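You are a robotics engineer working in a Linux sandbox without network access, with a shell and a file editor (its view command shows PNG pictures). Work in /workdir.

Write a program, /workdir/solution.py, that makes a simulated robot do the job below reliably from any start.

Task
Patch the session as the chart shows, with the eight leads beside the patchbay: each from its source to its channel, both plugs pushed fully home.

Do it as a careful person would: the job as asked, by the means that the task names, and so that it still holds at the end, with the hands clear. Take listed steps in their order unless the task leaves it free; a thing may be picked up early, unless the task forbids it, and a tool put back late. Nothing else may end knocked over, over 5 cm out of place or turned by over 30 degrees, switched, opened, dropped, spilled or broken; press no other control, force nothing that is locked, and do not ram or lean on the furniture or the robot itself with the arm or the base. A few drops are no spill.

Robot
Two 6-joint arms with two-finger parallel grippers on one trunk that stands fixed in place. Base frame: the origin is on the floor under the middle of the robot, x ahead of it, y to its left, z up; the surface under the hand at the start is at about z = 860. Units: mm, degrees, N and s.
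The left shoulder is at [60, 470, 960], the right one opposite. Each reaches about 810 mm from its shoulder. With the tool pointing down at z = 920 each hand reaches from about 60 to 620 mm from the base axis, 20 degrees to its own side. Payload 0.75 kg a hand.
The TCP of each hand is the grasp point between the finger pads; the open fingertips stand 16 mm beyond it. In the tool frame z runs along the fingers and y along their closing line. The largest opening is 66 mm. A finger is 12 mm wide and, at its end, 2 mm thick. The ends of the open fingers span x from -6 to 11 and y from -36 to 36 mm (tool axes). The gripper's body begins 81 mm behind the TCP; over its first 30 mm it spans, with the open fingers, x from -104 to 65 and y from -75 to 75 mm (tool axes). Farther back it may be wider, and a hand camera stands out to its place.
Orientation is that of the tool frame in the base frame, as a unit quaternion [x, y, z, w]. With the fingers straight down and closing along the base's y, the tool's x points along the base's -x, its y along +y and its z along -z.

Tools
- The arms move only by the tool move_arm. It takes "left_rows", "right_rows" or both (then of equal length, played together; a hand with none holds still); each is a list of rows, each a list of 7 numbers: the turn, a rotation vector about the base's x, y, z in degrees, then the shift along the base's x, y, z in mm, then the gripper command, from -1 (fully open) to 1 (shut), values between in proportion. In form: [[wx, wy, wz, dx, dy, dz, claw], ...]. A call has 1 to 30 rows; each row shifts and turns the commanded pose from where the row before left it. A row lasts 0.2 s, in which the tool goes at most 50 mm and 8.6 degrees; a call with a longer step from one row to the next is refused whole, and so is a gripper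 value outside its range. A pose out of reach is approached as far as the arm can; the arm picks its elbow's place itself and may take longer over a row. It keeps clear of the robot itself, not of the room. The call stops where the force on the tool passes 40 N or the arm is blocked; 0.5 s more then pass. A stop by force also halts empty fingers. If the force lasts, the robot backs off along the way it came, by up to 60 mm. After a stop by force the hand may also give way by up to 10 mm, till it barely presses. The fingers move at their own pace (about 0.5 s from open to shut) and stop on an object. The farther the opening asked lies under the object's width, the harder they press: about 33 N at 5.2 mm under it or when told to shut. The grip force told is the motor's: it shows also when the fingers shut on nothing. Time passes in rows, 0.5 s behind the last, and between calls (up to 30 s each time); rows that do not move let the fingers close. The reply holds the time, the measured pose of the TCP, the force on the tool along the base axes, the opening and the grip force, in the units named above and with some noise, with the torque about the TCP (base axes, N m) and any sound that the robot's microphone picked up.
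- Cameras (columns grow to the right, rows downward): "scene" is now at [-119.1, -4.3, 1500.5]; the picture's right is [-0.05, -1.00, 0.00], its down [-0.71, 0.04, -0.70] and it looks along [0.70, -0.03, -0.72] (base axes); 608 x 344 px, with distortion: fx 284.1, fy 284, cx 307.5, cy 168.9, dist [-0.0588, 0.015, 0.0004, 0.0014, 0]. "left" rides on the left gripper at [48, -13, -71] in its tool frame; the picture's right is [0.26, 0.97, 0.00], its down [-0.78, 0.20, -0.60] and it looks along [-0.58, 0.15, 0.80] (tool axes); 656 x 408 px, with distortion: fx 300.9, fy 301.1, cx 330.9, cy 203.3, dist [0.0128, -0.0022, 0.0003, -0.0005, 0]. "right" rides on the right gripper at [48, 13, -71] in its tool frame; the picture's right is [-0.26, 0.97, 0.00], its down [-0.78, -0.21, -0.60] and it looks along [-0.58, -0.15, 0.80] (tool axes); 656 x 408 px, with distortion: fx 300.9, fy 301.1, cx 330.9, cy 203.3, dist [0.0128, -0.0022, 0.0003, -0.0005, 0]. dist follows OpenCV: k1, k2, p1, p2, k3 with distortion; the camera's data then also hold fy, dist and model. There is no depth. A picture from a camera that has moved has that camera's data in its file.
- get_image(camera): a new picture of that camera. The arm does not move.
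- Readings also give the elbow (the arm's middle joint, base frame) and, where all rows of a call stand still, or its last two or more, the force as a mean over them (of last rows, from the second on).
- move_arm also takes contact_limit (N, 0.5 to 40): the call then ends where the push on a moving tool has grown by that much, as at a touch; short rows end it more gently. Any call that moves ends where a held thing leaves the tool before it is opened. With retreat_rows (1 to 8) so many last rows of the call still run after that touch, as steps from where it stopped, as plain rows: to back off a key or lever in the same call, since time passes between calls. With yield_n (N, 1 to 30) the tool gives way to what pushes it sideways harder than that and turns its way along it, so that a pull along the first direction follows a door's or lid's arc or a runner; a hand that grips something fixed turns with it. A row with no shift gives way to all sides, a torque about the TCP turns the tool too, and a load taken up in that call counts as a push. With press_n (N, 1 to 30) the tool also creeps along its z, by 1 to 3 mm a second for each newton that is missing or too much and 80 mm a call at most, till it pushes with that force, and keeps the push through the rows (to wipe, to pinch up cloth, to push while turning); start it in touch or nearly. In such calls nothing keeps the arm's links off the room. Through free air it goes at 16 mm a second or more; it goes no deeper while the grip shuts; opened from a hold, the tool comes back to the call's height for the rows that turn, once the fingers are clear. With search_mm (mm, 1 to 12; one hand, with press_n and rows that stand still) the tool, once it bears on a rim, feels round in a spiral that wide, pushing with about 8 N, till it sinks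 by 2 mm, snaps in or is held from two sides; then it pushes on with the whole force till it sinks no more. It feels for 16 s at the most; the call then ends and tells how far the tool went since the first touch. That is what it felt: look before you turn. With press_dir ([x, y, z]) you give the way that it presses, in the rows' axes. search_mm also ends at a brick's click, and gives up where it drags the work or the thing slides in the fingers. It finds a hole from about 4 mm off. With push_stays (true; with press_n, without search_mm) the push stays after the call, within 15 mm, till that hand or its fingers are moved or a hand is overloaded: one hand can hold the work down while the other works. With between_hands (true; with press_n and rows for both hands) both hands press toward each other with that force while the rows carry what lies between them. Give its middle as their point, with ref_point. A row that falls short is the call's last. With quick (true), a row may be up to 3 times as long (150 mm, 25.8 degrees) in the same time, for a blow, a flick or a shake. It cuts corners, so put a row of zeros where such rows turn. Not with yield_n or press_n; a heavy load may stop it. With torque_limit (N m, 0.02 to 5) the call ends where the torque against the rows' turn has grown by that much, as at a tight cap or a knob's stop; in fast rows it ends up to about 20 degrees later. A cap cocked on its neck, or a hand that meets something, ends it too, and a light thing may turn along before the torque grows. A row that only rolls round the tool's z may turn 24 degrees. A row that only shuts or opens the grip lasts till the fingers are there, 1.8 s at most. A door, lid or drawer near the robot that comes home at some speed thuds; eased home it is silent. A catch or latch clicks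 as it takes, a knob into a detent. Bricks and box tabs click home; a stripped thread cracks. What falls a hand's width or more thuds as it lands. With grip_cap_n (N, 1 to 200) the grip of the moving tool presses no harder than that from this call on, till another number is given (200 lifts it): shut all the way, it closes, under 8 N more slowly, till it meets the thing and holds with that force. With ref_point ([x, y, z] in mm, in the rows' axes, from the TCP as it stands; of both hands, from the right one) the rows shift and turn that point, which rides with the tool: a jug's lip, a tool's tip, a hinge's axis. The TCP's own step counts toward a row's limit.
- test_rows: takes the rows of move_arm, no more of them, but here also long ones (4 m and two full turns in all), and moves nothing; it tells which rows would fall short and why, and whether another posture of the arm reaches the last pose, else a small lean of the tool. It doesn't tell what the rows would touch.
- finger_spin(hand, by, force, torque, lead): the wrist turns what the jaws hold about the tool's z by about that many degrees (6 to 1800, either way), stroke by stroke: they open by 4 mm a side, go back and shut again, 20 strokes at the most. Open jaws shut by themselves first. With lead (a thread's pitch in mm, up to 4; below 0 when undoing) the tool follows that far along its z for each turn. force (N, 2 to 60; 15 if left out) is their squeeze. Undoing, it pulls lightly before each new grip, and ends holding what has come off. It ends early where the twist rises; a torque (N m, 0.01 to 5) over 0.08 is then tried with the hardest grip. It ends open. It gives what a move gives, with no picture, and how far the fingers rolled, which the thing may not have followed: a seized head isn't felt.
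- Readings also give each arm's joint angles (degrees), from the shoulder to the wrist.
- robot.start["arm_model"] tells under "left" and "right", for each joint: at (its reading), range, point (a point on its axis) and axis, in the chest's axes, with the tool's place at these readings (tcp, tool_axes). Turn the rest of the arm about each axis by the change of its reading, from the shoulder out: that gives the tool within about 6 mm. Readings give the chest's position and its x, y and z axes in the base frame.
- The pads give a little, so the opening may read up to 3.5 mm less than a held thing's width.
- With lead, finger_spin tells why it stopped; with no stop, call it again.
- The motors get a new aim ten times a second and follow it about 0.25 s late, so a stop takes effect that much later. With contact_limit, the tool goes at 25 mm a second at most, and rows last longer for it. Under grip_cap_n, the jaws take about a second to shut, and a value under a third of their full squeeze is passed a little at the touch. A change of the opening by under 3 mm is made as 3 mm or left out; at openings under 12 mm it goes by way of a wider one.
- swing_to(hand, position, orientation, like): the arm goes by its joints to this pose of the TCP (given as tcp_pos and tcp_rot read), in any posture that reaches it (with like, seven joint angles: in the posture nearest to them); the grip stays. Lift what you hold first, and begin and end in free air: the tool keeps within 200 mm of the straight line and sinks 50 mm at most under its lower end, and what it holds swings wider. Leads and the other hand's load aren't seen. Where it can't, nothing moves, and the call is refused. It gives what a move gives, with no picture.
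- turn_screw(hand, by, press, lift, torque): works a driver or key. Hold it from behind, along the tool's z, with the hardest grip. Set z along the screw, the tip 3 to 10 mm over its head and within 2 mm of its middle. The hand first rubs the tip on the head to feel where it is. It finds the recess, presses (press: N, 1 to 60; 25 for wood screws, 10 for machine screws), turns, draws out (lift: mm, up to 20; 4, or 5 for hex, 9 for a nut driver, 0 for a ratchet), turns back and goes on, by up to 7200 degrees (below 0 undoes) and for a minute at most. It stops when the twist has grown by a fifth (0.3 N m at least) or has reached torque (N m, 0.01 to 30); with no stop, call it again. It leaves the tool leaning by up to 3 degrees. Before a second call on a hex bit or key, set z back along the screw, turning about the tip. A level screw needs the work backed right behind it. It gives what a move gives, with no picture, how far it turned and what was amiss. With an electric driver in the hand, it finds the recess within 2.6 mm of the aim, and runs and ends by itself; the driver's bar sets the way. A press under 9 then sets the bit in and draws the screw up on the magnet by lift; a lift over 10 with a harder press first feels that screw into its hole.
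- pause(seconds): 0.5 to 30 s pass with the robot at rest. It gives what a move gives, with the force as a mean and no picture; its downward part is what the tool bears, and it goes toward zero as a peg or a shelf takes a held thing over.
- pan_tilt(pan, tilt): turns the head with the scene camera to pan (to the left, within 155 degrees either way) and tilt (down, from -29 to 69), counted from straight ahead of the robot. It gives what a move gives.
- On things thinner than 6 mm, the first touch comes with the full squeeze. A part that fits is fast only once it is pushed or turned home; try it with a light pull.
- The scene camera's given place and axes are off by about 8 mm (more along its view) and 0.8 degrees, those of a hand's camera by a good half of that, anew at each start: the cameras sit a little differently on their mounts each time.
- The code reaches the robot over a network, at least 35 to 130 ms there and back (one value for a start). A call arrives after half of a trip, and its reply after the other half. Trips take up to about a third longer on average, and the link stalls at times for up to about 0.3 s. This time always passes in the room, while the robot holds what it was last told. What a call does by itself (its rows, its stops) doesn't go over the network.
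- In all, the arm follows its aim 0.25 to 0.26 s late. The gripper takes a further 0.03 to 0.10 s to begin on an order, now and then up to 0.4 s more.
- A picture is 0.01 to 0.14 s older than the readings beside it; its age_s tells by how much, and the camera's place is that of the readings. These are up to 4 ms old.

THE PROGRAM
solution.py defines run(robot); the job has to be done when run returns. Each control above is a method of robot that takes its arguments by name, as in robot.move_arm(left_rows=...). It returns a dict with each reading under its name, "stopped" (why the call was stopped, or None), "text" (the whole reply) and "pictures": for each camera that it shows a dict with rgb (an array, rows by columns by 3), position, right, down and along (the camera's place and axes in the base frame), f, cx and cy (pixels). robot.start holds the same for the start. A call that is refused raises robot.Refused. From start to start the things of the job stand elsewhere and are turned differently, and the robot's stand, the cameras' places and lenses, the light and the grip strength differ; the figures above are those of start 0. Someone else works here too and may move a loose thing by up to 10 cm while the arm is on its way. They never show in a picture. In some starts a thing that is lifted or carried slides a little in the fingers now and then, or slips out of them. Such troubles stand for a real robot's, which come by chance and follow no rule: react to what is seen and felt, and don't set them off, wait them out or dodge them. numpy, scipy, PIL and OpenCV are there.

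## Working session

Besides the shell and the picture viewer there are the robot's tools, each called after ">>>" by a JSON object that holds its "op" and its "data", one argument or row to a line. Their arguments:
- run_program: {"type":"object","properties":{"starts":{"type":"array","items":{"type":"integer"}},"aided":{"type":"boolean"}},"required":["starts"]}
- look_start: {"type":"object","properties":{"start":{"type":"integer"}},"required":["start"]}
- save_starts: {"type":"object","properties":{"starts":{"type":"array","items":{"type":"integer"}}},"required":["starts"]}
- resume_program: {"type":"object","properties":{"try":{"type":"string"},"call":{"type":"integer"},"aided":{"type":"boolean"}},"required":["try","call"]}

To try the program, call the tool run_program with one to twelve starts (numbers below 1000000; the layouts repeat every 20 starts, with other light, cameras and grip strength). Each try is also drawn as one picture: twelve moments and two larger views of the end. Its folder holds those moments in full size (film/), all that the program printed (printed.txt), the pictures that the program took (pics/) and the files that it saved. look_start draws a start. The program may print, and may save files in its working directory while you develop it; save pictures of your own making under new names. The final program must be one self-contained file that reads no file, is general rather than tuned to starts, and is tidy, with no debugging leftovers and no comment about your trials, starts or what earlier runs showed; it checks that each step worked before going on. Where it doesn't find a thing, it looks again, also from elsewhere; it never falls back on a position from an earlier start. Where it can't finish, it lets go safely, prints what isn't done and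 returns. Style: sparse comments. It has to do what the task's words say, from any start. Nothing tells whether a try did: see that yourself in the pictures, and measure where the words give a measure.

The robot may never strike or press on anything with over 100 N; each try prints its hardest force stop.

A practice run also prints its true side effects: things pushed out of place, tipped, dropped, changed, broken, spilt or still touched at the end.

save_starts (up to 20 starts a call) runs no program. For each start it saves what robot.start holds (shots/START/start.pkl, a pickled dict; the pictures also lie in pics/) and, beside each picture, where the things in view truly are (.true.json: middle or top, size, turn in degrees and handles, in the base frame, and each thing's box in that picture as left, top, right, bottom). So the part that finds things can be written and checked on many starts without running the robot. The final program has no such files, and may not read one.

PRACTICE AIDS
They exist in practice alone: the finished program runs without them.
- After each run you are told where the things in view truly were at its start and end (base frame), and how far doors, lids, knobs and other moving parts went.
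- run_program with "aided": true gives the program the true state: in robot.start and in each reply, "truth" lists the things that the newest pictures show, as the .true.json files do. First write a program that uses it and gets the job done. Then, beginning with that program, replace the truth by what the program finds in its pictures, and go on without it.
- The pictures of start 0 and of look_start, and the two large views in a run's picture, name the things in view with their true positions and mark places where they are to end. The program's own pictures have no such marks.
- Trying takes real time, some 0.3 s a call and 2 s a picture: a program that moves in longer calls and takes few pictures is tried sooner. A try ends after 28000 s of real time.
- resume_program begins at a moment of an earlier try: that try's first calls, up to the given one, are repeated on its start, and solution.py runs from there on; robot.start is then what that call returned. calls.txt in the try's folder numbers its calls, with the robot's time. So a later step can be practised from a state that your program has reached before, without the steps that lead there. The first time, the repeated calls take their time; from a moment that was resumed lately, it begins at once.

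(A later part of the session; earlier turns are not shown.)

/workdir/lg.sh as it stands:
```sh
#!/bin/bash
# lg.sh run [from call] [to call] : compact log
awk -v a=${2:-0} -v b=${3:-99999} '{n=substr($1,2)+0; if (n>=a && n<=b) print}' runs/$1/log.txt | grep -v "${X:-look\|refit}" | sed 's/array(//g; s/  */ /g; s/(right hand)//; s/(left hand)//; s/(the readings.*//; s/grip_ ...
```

```bash
cd /workdir; X="look\|refit\|tight\|point\|route" W=170 ./lg.sh 016_start2 20 260
```

```text
[20 34] mv r 4 [ 319.5 -359.1 1019.5] F [7.8 2.2 1.8] gap 66.0 0.1 
[21 34] plugs green [([ 17., -414., -43.]), -178, 0, 0.66), ([ 16., -378., -43.]), -177, 0, 0.62)]
[21 34] plugs white [([ 13., -305., -43.]), -177, 0, 0.47), ([ 15., -342., -40.]), 179, -9, 0.44)]
[21 34] plugs pink [([ 119., -485., -43.]), 158, 0, 0.5), ([ 133., -451., -43.]), 158, 0, 0.47)]
[21 34] order (blue, red, white, green, orange, pink, yellow, purple) {1: s1s2s3s4s5s6s7s8c1c2c3c4c5c6c7c8, -1: s4s5s6s7s8c3c4c5c6c7c8}
[22 34] bay [305.5 71.9 910. ] -2.0 0.81 0.83
[22 34] grasp 6.88 13.25 30 [81. 9.]
[23 40] mv r 7 [ 304.7 -185.6 928.6] F [0.8 0.7 3.2] gap 66.0 0.0 
[24 40] plugs blue [([ 6., -255., -43.]), -172, 0, 0.65), ([ 1., -220., -43.]), -175, 0, 0.44)]
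[24 40] grasp 6.88 11.57 30 [81. 9.]
[25 42] mv r 6 [ 312.7 -180.3 886.6] F [1.6 0.6 3.9] gap 30.0 0.0 
[26 43] mv r 1 [ 314.1 -180.7 875.3] F [0.8 1.7 7.7] gap 30.0 0.4 
[27 44] mv r 1 [ 314.3 -181.3 875.4] F [0.4 0.9 5.8] gap 12.0 33.2 
[27 44] picked at [ 5.4 0. 10.5]
[28 45] mv r 4 [ 320. -177.7 945.9] F [ 0.1 0.8 -5.2] gap 12.0 32.9 
[29 45] held [ 5. -0.3 12.1] angle 78.89 side 0.11 q 0.53 tip [ -37.7 -259.3 24.4] [([-7, -223, -42], 90), ([3, -257, 28], 90)]
[29 45] pivot 1.33 21.05 30 [ 0.1 -168.4 -33.5] 20.0
[30 49] mv r 17 [ 302.8 -156.6 914.6] F [1.8 0.4 4.3] gap 12.0 33.1 
[31 52] mv r 9 {cap: 10} [ 305.4 -129.8 932.1] F [5.3 6.6 1. ] gap 12.8 9.8 
[32 53] mv r 5 {cap: 200} [ 303.2 -138.9 976.6] F [-0.7 0.8 -5.5] gap 12.0 33.2 
[33 53] held [ 3.5 -0.2 10.9] angle 32.46 side 0.2 q 0.54 tip [ -0.2 -182.6 14.7] [([-7, -222, -41], 82), ([4, -208, 46], 32)]
[34 59] mv r 23 [277.8 13.5 991.8] F [-1.2 -3. 1.4] gap 12.0 32.9 
[35 59] held [ 3.8 -0.1 10.1] angle 32.09 side 0.52 q 0.56 tip [-32.4 -62. 21.1] [([8, -190, -42], 87), ([-23, -63, 58], 2)]
[36 60] mv r 2 [278.3 16.6 979.5] F [ 6.7 11.7 -0.2] gap 12.0 33.0 
[37 60] T (C, 6) tip [1. 0.2 8.5] lean [-0.2 0. ] ([283.0, 17.0, 955.0], 1)
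[38 61] mv r 1 [276.5 16.8 974.7] F [0.6 1. 3.2] gap 12.0 32.5 
[39 61] T (C, 6) tip [-1.4 1.1 3.6] lean [-0.8 0.6] ([281.0, 17.0, 950.0], 1)
[40 62] mv r 1 [278. 15.6 973.6] F [ -3.7 -11. -2.3] gap 12.0 33.5 
[41 62] T (C, 6) tip [ 0.6 -1.1 2.8] lean [-0.4 -0.3] ([283.0, 16.0, 949.0], 0)
[42 64] mv r 2 [277.3 16.8 963.3] F [1. 1.1 3.6] gap 12.0 32.6 
[43 64] T (C, 6) tip [-0.1 0.7 -7.5] lean [-0.3 0.4] ([282.0, 17.0, 939.0], 0)
[44 65] mv r 2 [277.3 16.7 952.7] F [ 0.2 3.8 10.3] gap 12.0 32.6 
[44 65] T (C, 6) tip [ -0.4 0.2 -18.1] lean [-0.5 0.3] ([282.0, 17.0, 939.0], 0)
[45 66] mv r 1 [277.4 16.6 952.6] F [-0.8 1.2 2.6] gap 12.0 32.4 
[46 67] mv r 1 [277. 16.5 951.8] F [0.7 4. 1.8] gap 24.0 0.1 
[47 68] mv r 2 [270.3 -0.2 985.5] F [ 4.7 10.1 -0.3] gap 24.0 0.1 
[48 70] mv r 6 {contact_limit: 7} [ 257.6 -30.1 1030.4] F [ 0. 4.6 -1.6] gap 24.0 0.1 
[49 70] standing blue (C, 6) [ 0. -0. 11.8] [-0.1 0.1] q 0.52 ([282.0, 16.0, 928.0], 0)
[50 73] mv r 8 [ 309. -128. 1021.7] F [-8.1 -9.8 -3.5] gap 65.6 0.1 
[51 73] plugs blue [([ 15., -190., -43.]), -177, 0, 0.62)]
[51 73] grasp 21.06 7.24 22 [100. 22.3]
[52 77] mv r 12 [ 290.8 -144.4 930. ] F [0.4 0.2 3.8] gap 65.6 0.2 
[53 77] plugs blue [([ 15., -187., -43.]), -178, 0, 0.55)]
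[53 77] grasp 23.72 4.58 22 [100. 22.3]
[54 79] mv r 7 [ 317.6 -124.7 893.7] F [-3.6 -7.6 0.1] gap 22.4 0.1 
[55 80] mv r 2 [ 320.4 -121.6 888.3] F [ -7.9 -14.6 15.7] gap 20.8 0.0 
[56 81] mv r 1 [ 322.2 -118.3 886.2] F [-3.6 -6.7 5.3] gap 10.0 33.3 
[56 81] picked at [ 8.2 -3.6 17.4]
[57 82] mv r 3 [ 316.6 -130.1 948.4] F [-0.6 0.8 -6.4] gap 10.0 32.3 
[58 82] held [ 7.2 0.1 21. ] angle 100.55 side -0.78 q 0.41 tip [ -38.9 -199.7 18.2] [([5, -201, 21], 90), ([-22, -60, 20], 0)]
[58 82] pivot 1.62 18.36 30 [ -0.7 -168.4 -33.5] 20.0
[59 87] mv r 20 [ 300.1 -143.3 918.5] F [1.9 1.9 3.1] gap 10.0 33.1 
[60 89] mv r 11 {cap: 10} [ 302.1 -126.8 924.2] F [-5.1 -9.3 -0.9] gap 0.0 0.1 stopped in row 5 : the held thing left the tool; the commanded pose is now the measured one
[60 89] TROUBLE the arm was stopped
[61 90] mv r 1 {cap: 200} [ 302.1 -127. 924.4] F [-1.3 -3.6 -0.5] gap 26.0 0.1 
[62 92] mv r 3 [ 302.8 -108.5 989.5] F [-0.5 -0.4 -4.5] gap 26.0 0.0 
[63 92] bay [305.5 72.4 910. ] -2.0 0.76 0.78
[64 97] mv r 21 [ 312.1 -112.1 1018.4] F [ 9.6 14.3 4.4] gap 66.0 0.0 
[65 97] plugs blue [([ 23., -225., -43.]), -160, 0, 0.64)]
[65 97] grasp 8.09 16.0 30 [100. 10.]
[66 100] mv r 11 [ 298.1 -165.6 934.4] F [0.1 0.6 2.9] gap 66.0 0.0 
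[67 100] plugs blue [([ 24., -225., -43.]), -160, 0, 0.6)]
[67 100] grasp 8.09 16.0 30 [100. 10.]
[68 103] mv r 6 [ 324.2 -149.1 887.4] F [0.1 1.9 3.8] gap 30.0 0.2 
[69 103] mv r 1 [ 327.2 -150.7 877.8] F [-2.1 -0.8 6.8] gap 29.6 0.1 
[70 104] mv r 1 [ 327.5 -150.3 877.7] F [-3. -0.8 6.4] gap 12.0 33.2 
[70 104] picked at [ 4.9 0.7 10.5]
[71 106] mv r 4 [ 323.7 -149.8 946.7] F [ 0.3 -0.6 -5.9] gap 12.0 32.8 
[72 106] held [ 4.8 -0.4 11. ] angle 99.19 side 1.27 q 0.43 tip [ -27.3 -240.8 26. ] [([14, -232, 30], 90), ([-22, -60, 21], 1)]
[72 106] pivot 1.77 14.42 30 [ 1.1 -168.4 -33.5] 20.0
[73 111] mv r 20 [ 302.7 -151.9 912.9] F [1.3 1.9 4.9] gap 12.0 33.3 
[74 114] mv r 11 {cap: 10} [ 304.2 -128.6 931.4] F [5. 7.2 1. ] gap 12.4 8.8 
[75 115] mv r 5 {cap: 200} [ 301.3 -135.2 976.3] F [-1. 2.2 -5.1] gap 11.6 33.4 
[76 115] held [ 2.5 -0.5 11. ] angle 32.03 side 0.91 q 0.61 tip [ -0.9 -181.5 14.3] [([6, -206, 48], 31), ([-22, -60, 21], 1)]
[77 121] mv r 25 [284.7 128.8 983.2] F [ 7.6 21.8 1.6] gap 12.0 33.1 
[78 121] held [ 3.1 -0.2 9.9] angle 31.3 side 1.19 q 0.52 tip [-29.1 53.1 13.3] [([-19, 54, 52], 3), ([-22, -57, 20], 1)]
[79 122] mv r 1 [281.6 129.6 979.3] F [ 6.9 19.7 3.2] gap 12.0 32.8 
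[80 122] T (C, 3) tip [-0.5 -0.7 9.2] lean [-1. 0.5] ([287.0, 129.0, 956.0], 1)
[81 123] mv r 1 [281.8 130.5 979.3] F [1.5 0.9 4.1] gap 12.0 32.6 
[82 123] T (C, 3) tip [0.1 1.3 9.2] lean [-0.8 1.2] ([287.0, 131.0, 956.0], 2)
[83 124] mv r 1 [281.4 130.1 972.3] F [-0.6 -0.7 2.9] gap 12.0 32.9 
[84 124] T (C, 3) tip [-0.5 0.2 2.4] lean [-1.1 0.5] ([287.0, 130.0, 949.0], 1)
[85 126] mv r 2 [281.8 129.6 960.9] F [1.8 3.4 4.5] gap 12.0 32.9 
[86 126] T (C, 3) tip [-0.5 -0.3 -9.4] lean [-1.3 0.5] ([287.0, 130.0, 937.0], 1)
[87 127] mv r 2 [281.4 130.3 950. ] F [ 2.7 5.9 13.8] gap 11.6 33.1 
[87 127] T (C, 3) tip [ -0. 0.1 -20. ] lean [-1. 0.5] ([287.0, 130.0, 937.0], 1)
[88 128] mv r 1 [281.2 130.2 949.9] F [ 3.2 10. 8.5] gap 11.6 32.9 
[89 129] mv r 1 [281.6 129.9 950. ] F [-1.3 -5.8 -0.8] gap 23.6 0.1 
[90 130] mv r 2 [272.2 114.6 979. ] F [ 6. 16.9 1.2] gap 23.6 0.1 
[91 133] mv r 7 {contact_limit: 7} [ 255.8 85.5 1036.3] F [ 5.2 14.7 1.4] gap 23.6 0.1 
[92 133] standing blue (C, 3) [-0.5 -0.6 11.3] [0.6 1.2] q 0.49 ([287.0, 131.0, 927.0], 0)
[93 134] mv r 2 [ 249.7 76.7 1058.4] F [-1.1 -5.6 -6. ] gap 23.6 0.2 
[94 137] mv r 8 [ 246.9 -276.8 1091.1] F [3. 5.8 4.6] gap 23.6 0.0 
[95 139] mv l 11 [275. 153.3 996.5] F [ 0. -0.3 6.1] gap 28.0 0.1 
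[96 139] standing blue (C, 3) [ 0.9 0.5 10.6] [-2.5 -2.4] q 0.21 ([287.0, 131.0, 927.0], 1)
[97 141] mv l 4 [283.8 137.8 958. ] F [ 0.6 -1.6 5.7] gap 28.0 0.0 
[98 142] mv l 1 [291.3 138.3 948.7] F [ 0.2 -1.7 4.5] gap 28.0 0.1 
[99 148] mv l 1 [291.3 138.3 948.1] F [-0.4 -2.1 3.4] gap 12.8 33.0 
[99 148] picked at [ 5.4 -0.2 8.6]
[100 148] mv l 2 [290.7 137.7 985.8] F [-1.2 0.9 -6.9] gap 12.4 32.7 
[101 150] mv l 3 [289.5 202.4 993.1] F [ 3.1 -13.5 3.6] gap 13.2 32.9 
[102 150] held [ 1.6 -0. 23.6] angle 31.91 side 0.72 q 0.34 tip [-25.5 118.8 15.7] [([-38, 123, 61], 3), ([-34, -53, 20], 2)]
[103 151] mv l 2 [278.4 209.3 993.6] F [ 5.5 -20.7 2.1] gap 13.2 33.3 
[104 151] T (C, 1) tip [ -3.5 -10.8 17. ] lean [ 0.3 -1.4] ([277.0, 200.0, 971.0], 7)
[105 153] mv l 2 [280.7 211.4 981.2] F [ 2.1 -20.6 4.8] gap 13.6 32.7 
[106 153] T (C, 1) tip [-1. -7. 3.8] lean [0.7 0.2] ([279.0, 202.0, 958.0], 6)
[107 154] mv l 1 [279.2 214.4 983. ] F [ 0.2 -24.5 -0.6] gap 13.2 33.3 
[108 154] T (C, 1) tip [-3. -7.4 5.6] lean [0.4 0.4] ([278.0, 206.0, 960.0], 6)
[109 155] mv l 1 [284.9 223. 981.3] F [ 1.7 -22.9 1.5] gap 13.2 32.9 
[110 155] T (C, 1) tip [ 1.4 -8.3 4. ] lean [0. 0.7] ([283.0, 214.0, 958.0], 6)
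[111 156] mv l 1 [282.1 228. 980.5] F [ -0.7 -24.8 1.6] gap 13.2 32.9 
[112 156] T (C, 1) tip [-1.1 -7.9 3. ] lean [0.3 0.2] ([282.0, 222.0, 957.0], 6)
[113 157] mv l 1 [284. 237.9 981.3] F [ 1.8 -22.4 1.8] gap 13.2 33.4 
[114 157] T (C, 1) tip [-1.4 -7.9 3.7] lean [0.1 1.1] ([283.0, 230.0, 958.0], 5)
[115 159] mv l 1 [287.4 247.6 979.3] F [ 1. -23.4 2.9] gap 13.2 33.2 
[116 159] T (C, 1) tip [ 0.8 -8.2 2.3] lean [0.5 1.1] ([287.0, 240.0, 956.0], 6)
[117 160] mv l 1 [284.6 250.9 982.2] F [ -1. -27.9 3.2] gap 13.6 33.2 
[118 160] T (C, 1) tip [-3. -7.3 5.3] lean [0.2 0.2] ([283.0, 242.0, 959.0], 6)
[119 161] mv l 1 [289.6 261.6 978.7] F [ 0.1 -23.7 2.1] gap 13.6 33.0 
[120 161] T (C, 1) tip [ 0.2 -7.6 1.8] lean [0.2 1.1] ([288.0, 253.0, 956.0], 6)
[121 162] mv l 1 [290.5 268.9 980.2] F [ 0.5 -23.7 2.4] gap 13.6 33.7 
[121 162] TROUBLE the plug doesnt enter
[122 163] mv l 1 {cap: 200} [290.8 269.8 979.8] F [ 0.6 -23.9 1.9] gap 13.6 32.7 
[123 164] mv l 2 [289.3 270.1 992.2] F [ -1.4 -18.8 -6.2] gap 13.6 32.6 
[124 164] bay [306.5 131.9 910. ] -6.0 0.81 0.46
[125 165] mv l 2 [ 287.3 269. 1012.8] F [ -2.2 -22.2 -7.7] gap 13.6 32.7 
[126 169] mv l 15 [232.6 210.4 926.7] F [ 0.6 -1.9 3.7] gap 12.8 33.1 
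[127 171] mv l 1 {cap: 200} [232.7 210.2 926.1] F [ 1.2 -1.9 0.9] gap 24.0 0.1 
[128 172] mv l 2 [232.6 209.9 975.3] F [ 0.7 2.3 -5.3] gap 24.0 0.0 
[129 173] mv l 3 [ 231.5 208.9 1058.4] F [-0.3 1.2 -6. ] gap 24.0 0.1 
[130 176] mv l 12 [ 248.5 393.7 1112.1] F [-1.4 0. -5.2] gap 66.0 0.1 
[131 178] mv r 6 [ 268. -422.3 1114.1] F [-0.6 1.1 -5.6] gap 65.6 0.0 
[132 178] bay [306.5 135.2 910. ] -6.0 0.83
[134 179] mv l 3 [ 302. 437.2 1046.2] F [-7.6 0.1 -4.5] gap 66.0 0.0 
[135 179] mount [ 8.8 -0.9 -8.9]
[136 183] mv l 14 [ 294.4 301.4 1043. ] F [-4.9 4.5 -3.5] gap 66.0 0.0 
[138 187] mv l 15 [ 319.2 413.8 1015.3] F [ 7.3 -2.8 3.4] gap 66.0 0.0 
[139 187] plugs yellow [([-35., 327., -43.]), -172, 0, 0.48), ([-30., 292., -43.]), -172, 0, 0.45)]
[139 187] plugs purple [([-33., 374., -43.]), 178, 0, 0.61), ([-32., 409., -43.]), 178, 0, 0.58)]
[140 191] mv l 4 [ 387.7 558.6 1017. ] F [-9.3 -2. -3.6] gap 66.0 0.1 
[141 191] plugs purple [([-32., 376., -43.]), 177, 0, 0.49), ([-31., 411., -43.]), 177, 0, 0.48)]
[143 196] mv r 7 [ 241.9 -165.9 1044.5] F [-4.8 -7.5 -3.4] gap 65.6 0.1 
[144 196] mount [-7.8 1. 8. ]
[145 199] mv r 15 [ 271.3 -23.6 1043.3] F [-1.4 -4.4 -0.4] gap 65.6 0.0 
[147 204] mv r 16 [ 304.9 -143.7 1017.8] F [8.5 9.8 1.4] gap 65.6 0.1 
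[148 204] plugs white [([ 41., -366., -43.]), -173, 0, 0.56)]
[149 208] mv r 4 [ 288.8 -294.9 1020. ] F [5.8 5.6 2.6] gap 65.6 0.1 
[150 208] plugs green [([ 54., -473., -43.]), -174, 0, 0.63), ([ 50., -437., -43.]), -174, 0, 0.61)]
[150 208] plugs white [([ 45., -400., -43.]), -174, 0, 0.54)]
[150 208] plugs pink [([ 172., -501., -43.]), 163, 0, 0.48), ([ 161., -536., -43.]), 163, 0, 0.48)]
[151 212] mv r 9 [ 297. -86.8 1006.5] F [-5.3 -9.4 -4. ] gap 65.6 0.0 
[153 213] mv r 2 [ 244. -81.7 1017.7] F [ 7.3 12.9 2.8] gap 65.6 0.0 
[155 215] mv r 3 [ 321.9 -142.3 1018.7] F [6.5 9.7 2.3] gap 65.6 0.0 
[157 217] mv r 8 [249.5 70.6 993.4] F [0.2 0.5 4.5] gap 27.6 0.1 
[158 217] standing blue (C, 6) [ 0.3 0.8 11.4] [-0.5 -0.5] q 0.45 ([279.0, 83.0, 929.0], 0)
[159 219] mv r 4 [274.1 82.6 961.6] F [ -5.2 -13.5 -1.4] gap 27.6 0.1 
[160 220] mv r 1 [275. 87.2 952.4] F [ -3.5 -11.3 -0.4] gap 27.6 0.1 
[161 221] mv r 1 [275.4 87.6 952.5] F [-2.4 -7.9 0.9] gap 12.4 32.9 
[161 221] picked at [ 6.5 -0.5 8.6]
[162 222] mv r 2 [275.8 92.3 992.8] F [-3. -5. -5.9] gap 12.4 32.6 
[163 228] mv r 28 {cap: 14} [ 256.6 -263.7 987.7] F [ 1.6 -0.6 3.7] gap 12.8 14.3 
[164 229] mv r 1 {cap: 200} [ 256.8 -263.3 986.6] F [ 0.2 -0.1 4.4] gap 12.4 32.7 
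[165 229] held [ 6.6 -0.4 10.3] angle 31.3 side -0.46 q 0.58 tip [ -10.3 -405.1 14.9] [([-14, -380, -40], 82), ([-3, -406, 53], 0)]
[166 232] mv r 10 [271. 84.9 984.1] F [ -3.4 -13.8 -3. ] gap 12.4 32.9 
[167 232] held [ 6.6 -0.3 10.2] angle 30.87 side -0.48 q 0.52 tip [-31.9 -59.7 12.9] [([-25, -197, -39], 82), ([-24, -60, 53], 3)]
[168 233] mv r 1 [277.7 87.1 984.9] F [ 1.8 10.7 1.5] gap 12.4 32.8 
[169 233] T (C, 6) tip [ 4. 1.9 13.2] lean [0.6 0.1] ([282.0, 83.0, 961.0], 2)
[170 234] mv r 2 [273.8 85.7 972.2] F [1.7 3.4 3.5] gap 12.4 33.0 
[171 234] T (C, 6) tip [ 0.1 -0.2 0.7] lean [ 0.3 -0.3] ([278.0, 82.0, 948.0], 2)
[172 236] mv r 2 [273.7 85.9 965.6] F [0.6 1.5 3.3] gap 12.4 32.4 
[173 236] T (C, 6) tip [ 0.2 -0.1 -6.3] lean [ 0.3 -0.2] ([278.0, 82.0, 941.0], 2)
[174 237] mv r 3 [273.8 86.3 952.9] F [-0.2 -4.6 8. ] gap 12.4 32.8 
[174 237] T (C, 6) tip [ 0.6 -0.5 -18.7] lean [ 0.5 -0.6] ([278.0, 82.0, 941.0], 2)
[175 238] mv r 1 [273.8 86.3 952.9] F [ -1.6 -12.5 -1.3] gap 12.4 33.5 
[176 240] mv r 1 [274.7 86. 953. ] F [0.3 0.2 0.7] gap 24.4 0.0 
[177 241] mv r 2 [262.5 75.9 982.4] F [ 4.4 15.3 -0.1] gap 24.4 0.0 
[178 243] mv r 6 {contact_limit: 7} [ 246.9 67. 1015.6] F [-3.3 -7.2 -0.4] gap 24.4 0.1 stopped in row 5 : the force on the tool changed by as much as was asked; the comm
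[178 243] SNAG 0
[179 246] mv r 9 [287. 34.1 991.9] F [ -1.9 -20. -2.8] gap 24.4 0.1 
[180 246] mv r 1 [ 282.6 28.2 1002.6] F [ 1.9 8.8 -1.8] gap 24.4 0.1 
[181 248] mv r 6 {contact_limit: 7} [ 279.1 27.6 1011.5] F [ -3.3 -19.6 -3.1] gap 24.4 0.0 stopped in row 2 : the force on the tool changed by as much as was asked; the c
[181 248] SNAG 45
[182 251] mv r 16 [225.8 104. 991.1] F [ 7.1 12.1 -0.6] gap 24.4 0.0 
[183 252] mv r 1 [ 223.6 103. 1006.7] F [ 7.5 10.5 -1. ] gap 24.4 0.0 
[184 255] mv r 6 {contact_limit: 7} [ 200.7 87.1 1052.2] F [ 6.1 12.5 -0.1] gap 24.4 0.0 
[185 255] standing blue (C, 6) [ 0.1 0.2 12.2] [ 0.2 -0.4] q 0.5 ([279.0, 83.0, 929.0], 0)
[186 258] mv r 10 [ 284.8 -113. 1018.1] F [ -6.9 -10.7 -4.5] gap 66.0 0.1 
[188 259] mv r 2 [ 242.3 -81.8 1018.9] F [ -5. -12. -4.1] gap 66.0 0.1 
[189 259] plugs blue [([ -21., -193., -33.]), -161, -17, 0.43)]
[189 259] grasp 13.6 7.91 22 [73. 28.7]
[190 262] mv r 10 [266.6 -89.6 934.7] F [1.2 1.6 3.7] gap 66.0 0.0 
[191 262] TROUBLE a plug is not where it was
[192 264] mv r 3 [ 269.7 -100.7 998. ] F [-0.4 0.8 -6.5] gap 66.0 0.0 
[193 264] bay [306.5 135.2 910. ] -6.0 0.83 0.84
[194 267] mv r 9 [ 281.6 -34.7 1013.8] F [0.3 0. 3.1] gap 66.0 0.1 
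[195 267] plugs blue [([ -20., -192., -40.]), -160, -8, 0.59)]
[195 267] grasp 15.38 8.33 22 [81. 29.7]
[196 271] mv r 12 [264. -92. 929.8] F [1. 1.3 2.9] gap 66.0 0.1 
[197 271] TROUBLE a plug is not where it was
[198 272] mv r 3 [ 268.5 -101.6 998.2] F [ 0. -0.1 -6.1] gap 66.0 0.0 
[199 272] bay [306.5 135.2 910. ] -6.0 0.83 0.84
[200 275] mv r 9 [ 280.3 -36.8 1016.4] F [1.7 1. 3.6] gap 66.0 0.0 
[201 275] plugs blue [([ -20., -192., -40.]), -160, -8, 0.57)]
[201 275] grasp 15.39 8.47 22 [81. 29.7]
[202 279] mv r 12 [266. -89.1 929.3] F [0.3 1.6 4.4] gap 66.0 0.0 
[203 279] TROUBLE a plug is not where it was
[204 280] mv r 3 [ 271.6 -101.2 999. ] F [ 0.8 -1.7 -4.6] gap 66.0 0.0 
[205 280] bay [306.5 135.2 910. ] -6.0 0.83 0.84
[206 284] mv r 9 [ 282.8 -35.1 1010.4] F [ -8.5 -16.7 -5.6] gap 66.0 0.0 
[207 284] plugs blue [([ -20., -192., -40.]), -160, -8, 0.56)]
[207 284] grasp 15.34 8.31 22 [81. 29.7]
[208 287] mv r 12 [263.8 -89. 933.5] F [0.3 0.4 3. ] gap 66.0 0.1 
[209 287] TROUBLE a plug is not where it was
[210 289] mv r 3 [ 268.2 -101.8 999. ] F [ 1.1 -0.7 -5.3] gap 66.0 0.1 
[211 289] bay [306.5 135.1 910. ] -6.0 0.83 0.84
[212 292] mv r 9 [ 278.7 -35.8 1016.1] F [1.2 1.6 2.8] gap 66.0 0.1 
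[213 292] plugs blue [([ -20., -192., -40.]), -160, -9, 0.55)]
[213 292] grasp 15.18 8.19 22 [81. 29.6]
[214 295] mv r 12 [263.5 -90. 929.3] F [-0.6 0.1 4.5] gap 66.0 0.1 
[215 295] TROUBLE a plug is not where it was
[216 297] mv r 3 [ 269.3 -98.9 1001.4] F [ 1.1 2. -4.9] gap 66.0 0.1 
[217 297] bay [306.5 135.2 910. ] -6.0 0.83 0.84
[218 300] mv r 9 [ 278.1 -37. 1013.6] F [1.1 1.8 3.6] gap 66.0 0.1 
[219 300] plugs blue [([ -20., -192., -40.]), -160, -9, 0.55)]
[219 300] grasp 15.27 8.12 22 [81. 29.6]
[220 303] mv r 12 [265.1 -92.1 932. ] F [0.7 0.8 4. ] gap 66.0 0.1 
[221 303] TROUBLE a plug is not where it was
[222 305] mv r 3 [265.2 -99.5 996.1] F [-0.9 1.4 -4.3] gap 66.0 0.1 
[223 305] bay [306.5 135.1 910. ] -6.0 0.83 0.84
[224 308] mv r 9 [ 285.9 -38.2 1015. ] F [1.7 1.3 2.8] gap 66.0 0.2 
[225 308] plugs blue [([ -20., -192., -40.]), -160, -8, 0.59)]
[225 308] grasp 15.5 8.33 22 [81. 29.7]
[226 312] mv r 12 [264.7 -89.3 929.6] F [1.5 2. 3.5] gap 66.0 0.1 
[227 312] TROUBLE a plug is not where it was
[228 313] mv r 3 [ 269.6 -101.8 1000.1] F [-0.3 -1. -5.3] gap 66.0 0.0 
[229 313] bay [306.5 135.1 910. ] -6.0 0.83 0.84
[230 316] mv r 9 [ 280.8 -33.7 1013.7] F [2.3 4.3 4. ] gap 66.0 0.0 
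[231 316] plugs blue [([ -20., -192., -39.]), -160, -9, 0.6)]
[231 316] grasp 15.17 7.95 22 [81. 29.6]
[232 320] mv r 12 [263.9 -91. 930.3] F [1.2 0.5 3.8] gap 66.0 0.1 
[233 320] TROUBLE a plug is not where it was
[234 321] mv r 3 [ 266.2 -101.3 1000.2] F [ 1.7 -0.5 -6. ] gap 66.0 0.1 
[235 321] bay [306.5 135.1 910. ] -6.0 0.83 0.84
[236 321] bay [306.5 135.2 910. ] -6.0 0.83 0.84
[237 323] mv r 2 [ 270. -110.6 1060.1] F [-0.7 1. -5.5] gap 66.0 0.0 
[238 324] mv r 5 [ 223.5 -203.5 1084.5] F [5.6 6.3 4.1] gap 66.0 0.0 
[239 327] mv l 9 [ 348. 351.4 1021.9] F [-9. 5.5 -4.3] gap 66.0 0.1 
[240 327] plugs red [([ -7., 192., -43.]), -177, 0, 0.54)]
[240 327] grasp 15.94 8.36 22 [90. 20.]
[241 330] mv l 12 [315.8 353. 930.8] F [1.9 0.2 4.5] gap 66.0 0.1 
[242 330] plugs red [([ -7., 191., -43.]), -178, 0, 0.57), ([-21., 205., -43.]), 179, 0, 0.53)]
[242 330] grasp 20.32 0.93 22 [90. 10.]
[243 333] mv l 6 [332.4 336.2 896.4] F [2.2 1.3 6.8] gap 21.2 0.0 
[244 334] mv l 2 [338.1 337.8 887.2] F [-1.8 11.6 25.6] gap 20.4 0.0 
[245 339] mv l 1 [338.9 336.5 887. ] F [-0.2 9.5 21.9] gap 7.6 32.6 
[245 339] picked at [11. -4.2 20. ]
[245 339] TROUBLE the fingers missed the plug
[246 340] mv l 1 {cap: 200} [338.8 340.1 885. ] F [-0.2 11.6 21.3] gap 24.0 0.1 
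[247 342] mv l 4 [334.4 334.9 991.6] F [ 0.1 1.3 -5.4] gap 25.6 0.0 
[248 342] bay [306.5 135. 910. ] -6.0 0.83 0.83
[249 345] mv l 10 [ 322.7 332.1 1018.6] F [-7.5 5.5 -3.8] gap 65.6 0.0 
[250 345] plugs red [([ -8., 186., -43.]), -174, 0, 0.48)]
[250 345] grasp 22.57 1.73 22 [90. 20.]
[251 348] mv l 13 [309.9 345.3 934.1] F [0.6 0.9 4.2] gap 65.6 0.1 
[252 348] plugs red [([-20., 198., -43.]), -180, 0, 0.55), ([ -8., 185., -43.]), -175, 0, 0.53)]
[252 348] grasp 23.47 0.83 22 [90. 20.]
[253 351] mv l 6 [334.2 332.8 894.9] F [2.2 0.6 3.9] gap 22.4 0.1 
[254 352] mv l 2 [338. 333.2 884.6] F [ 1.8 8.3 14.6] gap 22.0 0.1 
[255 357] mv l 1 [338.2 333.9 885.2] F [ 0.6 10.8 18.5] gap 18.4 32.7 
[255 357] picked at [12.1 -6. 19.8]
[255 357] TROUBLE the fingers missed the plug
[255 357] Traceback (most recent call last):
[255 357] real 1722.0
```

```bash
cd /workdir; cat mg.py; ls runs/016_start2/im | sed -n 1,200p | tr '\n' ' '; ls runs/016_start2/film; cd runs/016_start2/im; python3 ../../../mg.py /workdir/v/a.png 3 0.9 0092_r.png 0096_l.png 0102_l.png 0104_l.png 0112_l.png 0124_s.png
```

```text
import sys, cv2, numpy as np
# usage: mg.py out cols scale files...
out,cols,sc=sys.argv[1],int(sys.argv[2]),float(sys.argv[3])
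ims=[]
for f in sys.argv[4:]:
    im=cv2.imread(f)
    c=np.zeros((408,656,3),np.uint8); 
    if im.shape[0]>408 or im.shape[1]>656:
        k=min(408/im.shape[0],656/im.shape[1]); im=cv2.resize(im,None,fx=k,fy=k,interpolation=cv2.INTER_AREA)
    c[:im.shape[0],:im.shape[1]]=im[:408,:656]
    c=cv2.resize(c,None,fx=sc,fy=sc,interpolation=cv2.INTER_CUBIC if sc>1 else cv2.INTER_AREA)
    cv2.putText(c,f.split('/')[-1][:-4],(5,c.shape[0]-8),0,0.55,(0,255,255),2)
    ims.append(c)
while len(ims)%cols: ims.append(np.zeros_like(ims[0]))
cv2.imwrite(out,np.vstack([np.hstack(ims[i:i+cols]) for i in range(0,len(ims),cols)]))
0003_s.png 0004_l.png 0006_l.png 0008_l.png 0010_l.png 0012_l.png 0013_r.png 0015_r.png 0017_r.png 0019_r.png 0021_r.png 0022_s.png 0024_r.png 0029_r.png 0033_r.png 0035_r.png 0037_r.png 0039_r.png 0041_r.png 0043_r.png 0049_r.png 0051_r.png 0053_r.png 0058_r.png 0063_s.png 0065_r.png 0067_r.png 0072_r.png 0076_r.png 0078_r.png 0080_r.png 0082_r.png 0084_r.png 0086_r.png 0092_r.png 0096_l.png 0102_l.png 0104_l.png 0106_l.png 0108_l.png 0110_l.png 0112_l.png 0114_l.png 0116_l.png 0118_l.png 0120_l.png 0124_s.png 0132_s.png 0133_l.png 0135_l.png 0137_l.png 0139_l.png 0141_l.png 0142_r.png 0144_r.png 0146_r.png 0148_r.png 0150_r.png 0152_r.png 0154_r.png 0156_r.png 0158_r.png 0165_r.png 0167_r.png 0169_r.png 0171_r.png 0173_r.png 0185_r.png 0187_r.png 0189_r.png 0191_r.png 0193_s.png 0195_r.png 0197_r.png 0199_s.png 0201_r.png 0203_r.png 0205_s.png 0207_r.png 0209_r.png 0211_s.png 0213_r.png 0215_r.png 0217_s.png 0219_r.png 0221_r.png 0223_s.png 0225_r.png 0227_r.png 0229_s.png 0231_r.png 0233_r.png 0235_s.png 0236_s.png 0240_l.png 0242_l.png 0248_s.png 0250_l.png 0252_l.png 00_0s.png
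01_26s.png
02_49s.png
03_77s.png
04_97s.png
05_127s.png
06_164s.png
07_204s.png
08_255s.png
09_289s.png
10_321s.png
11_357s.png
```

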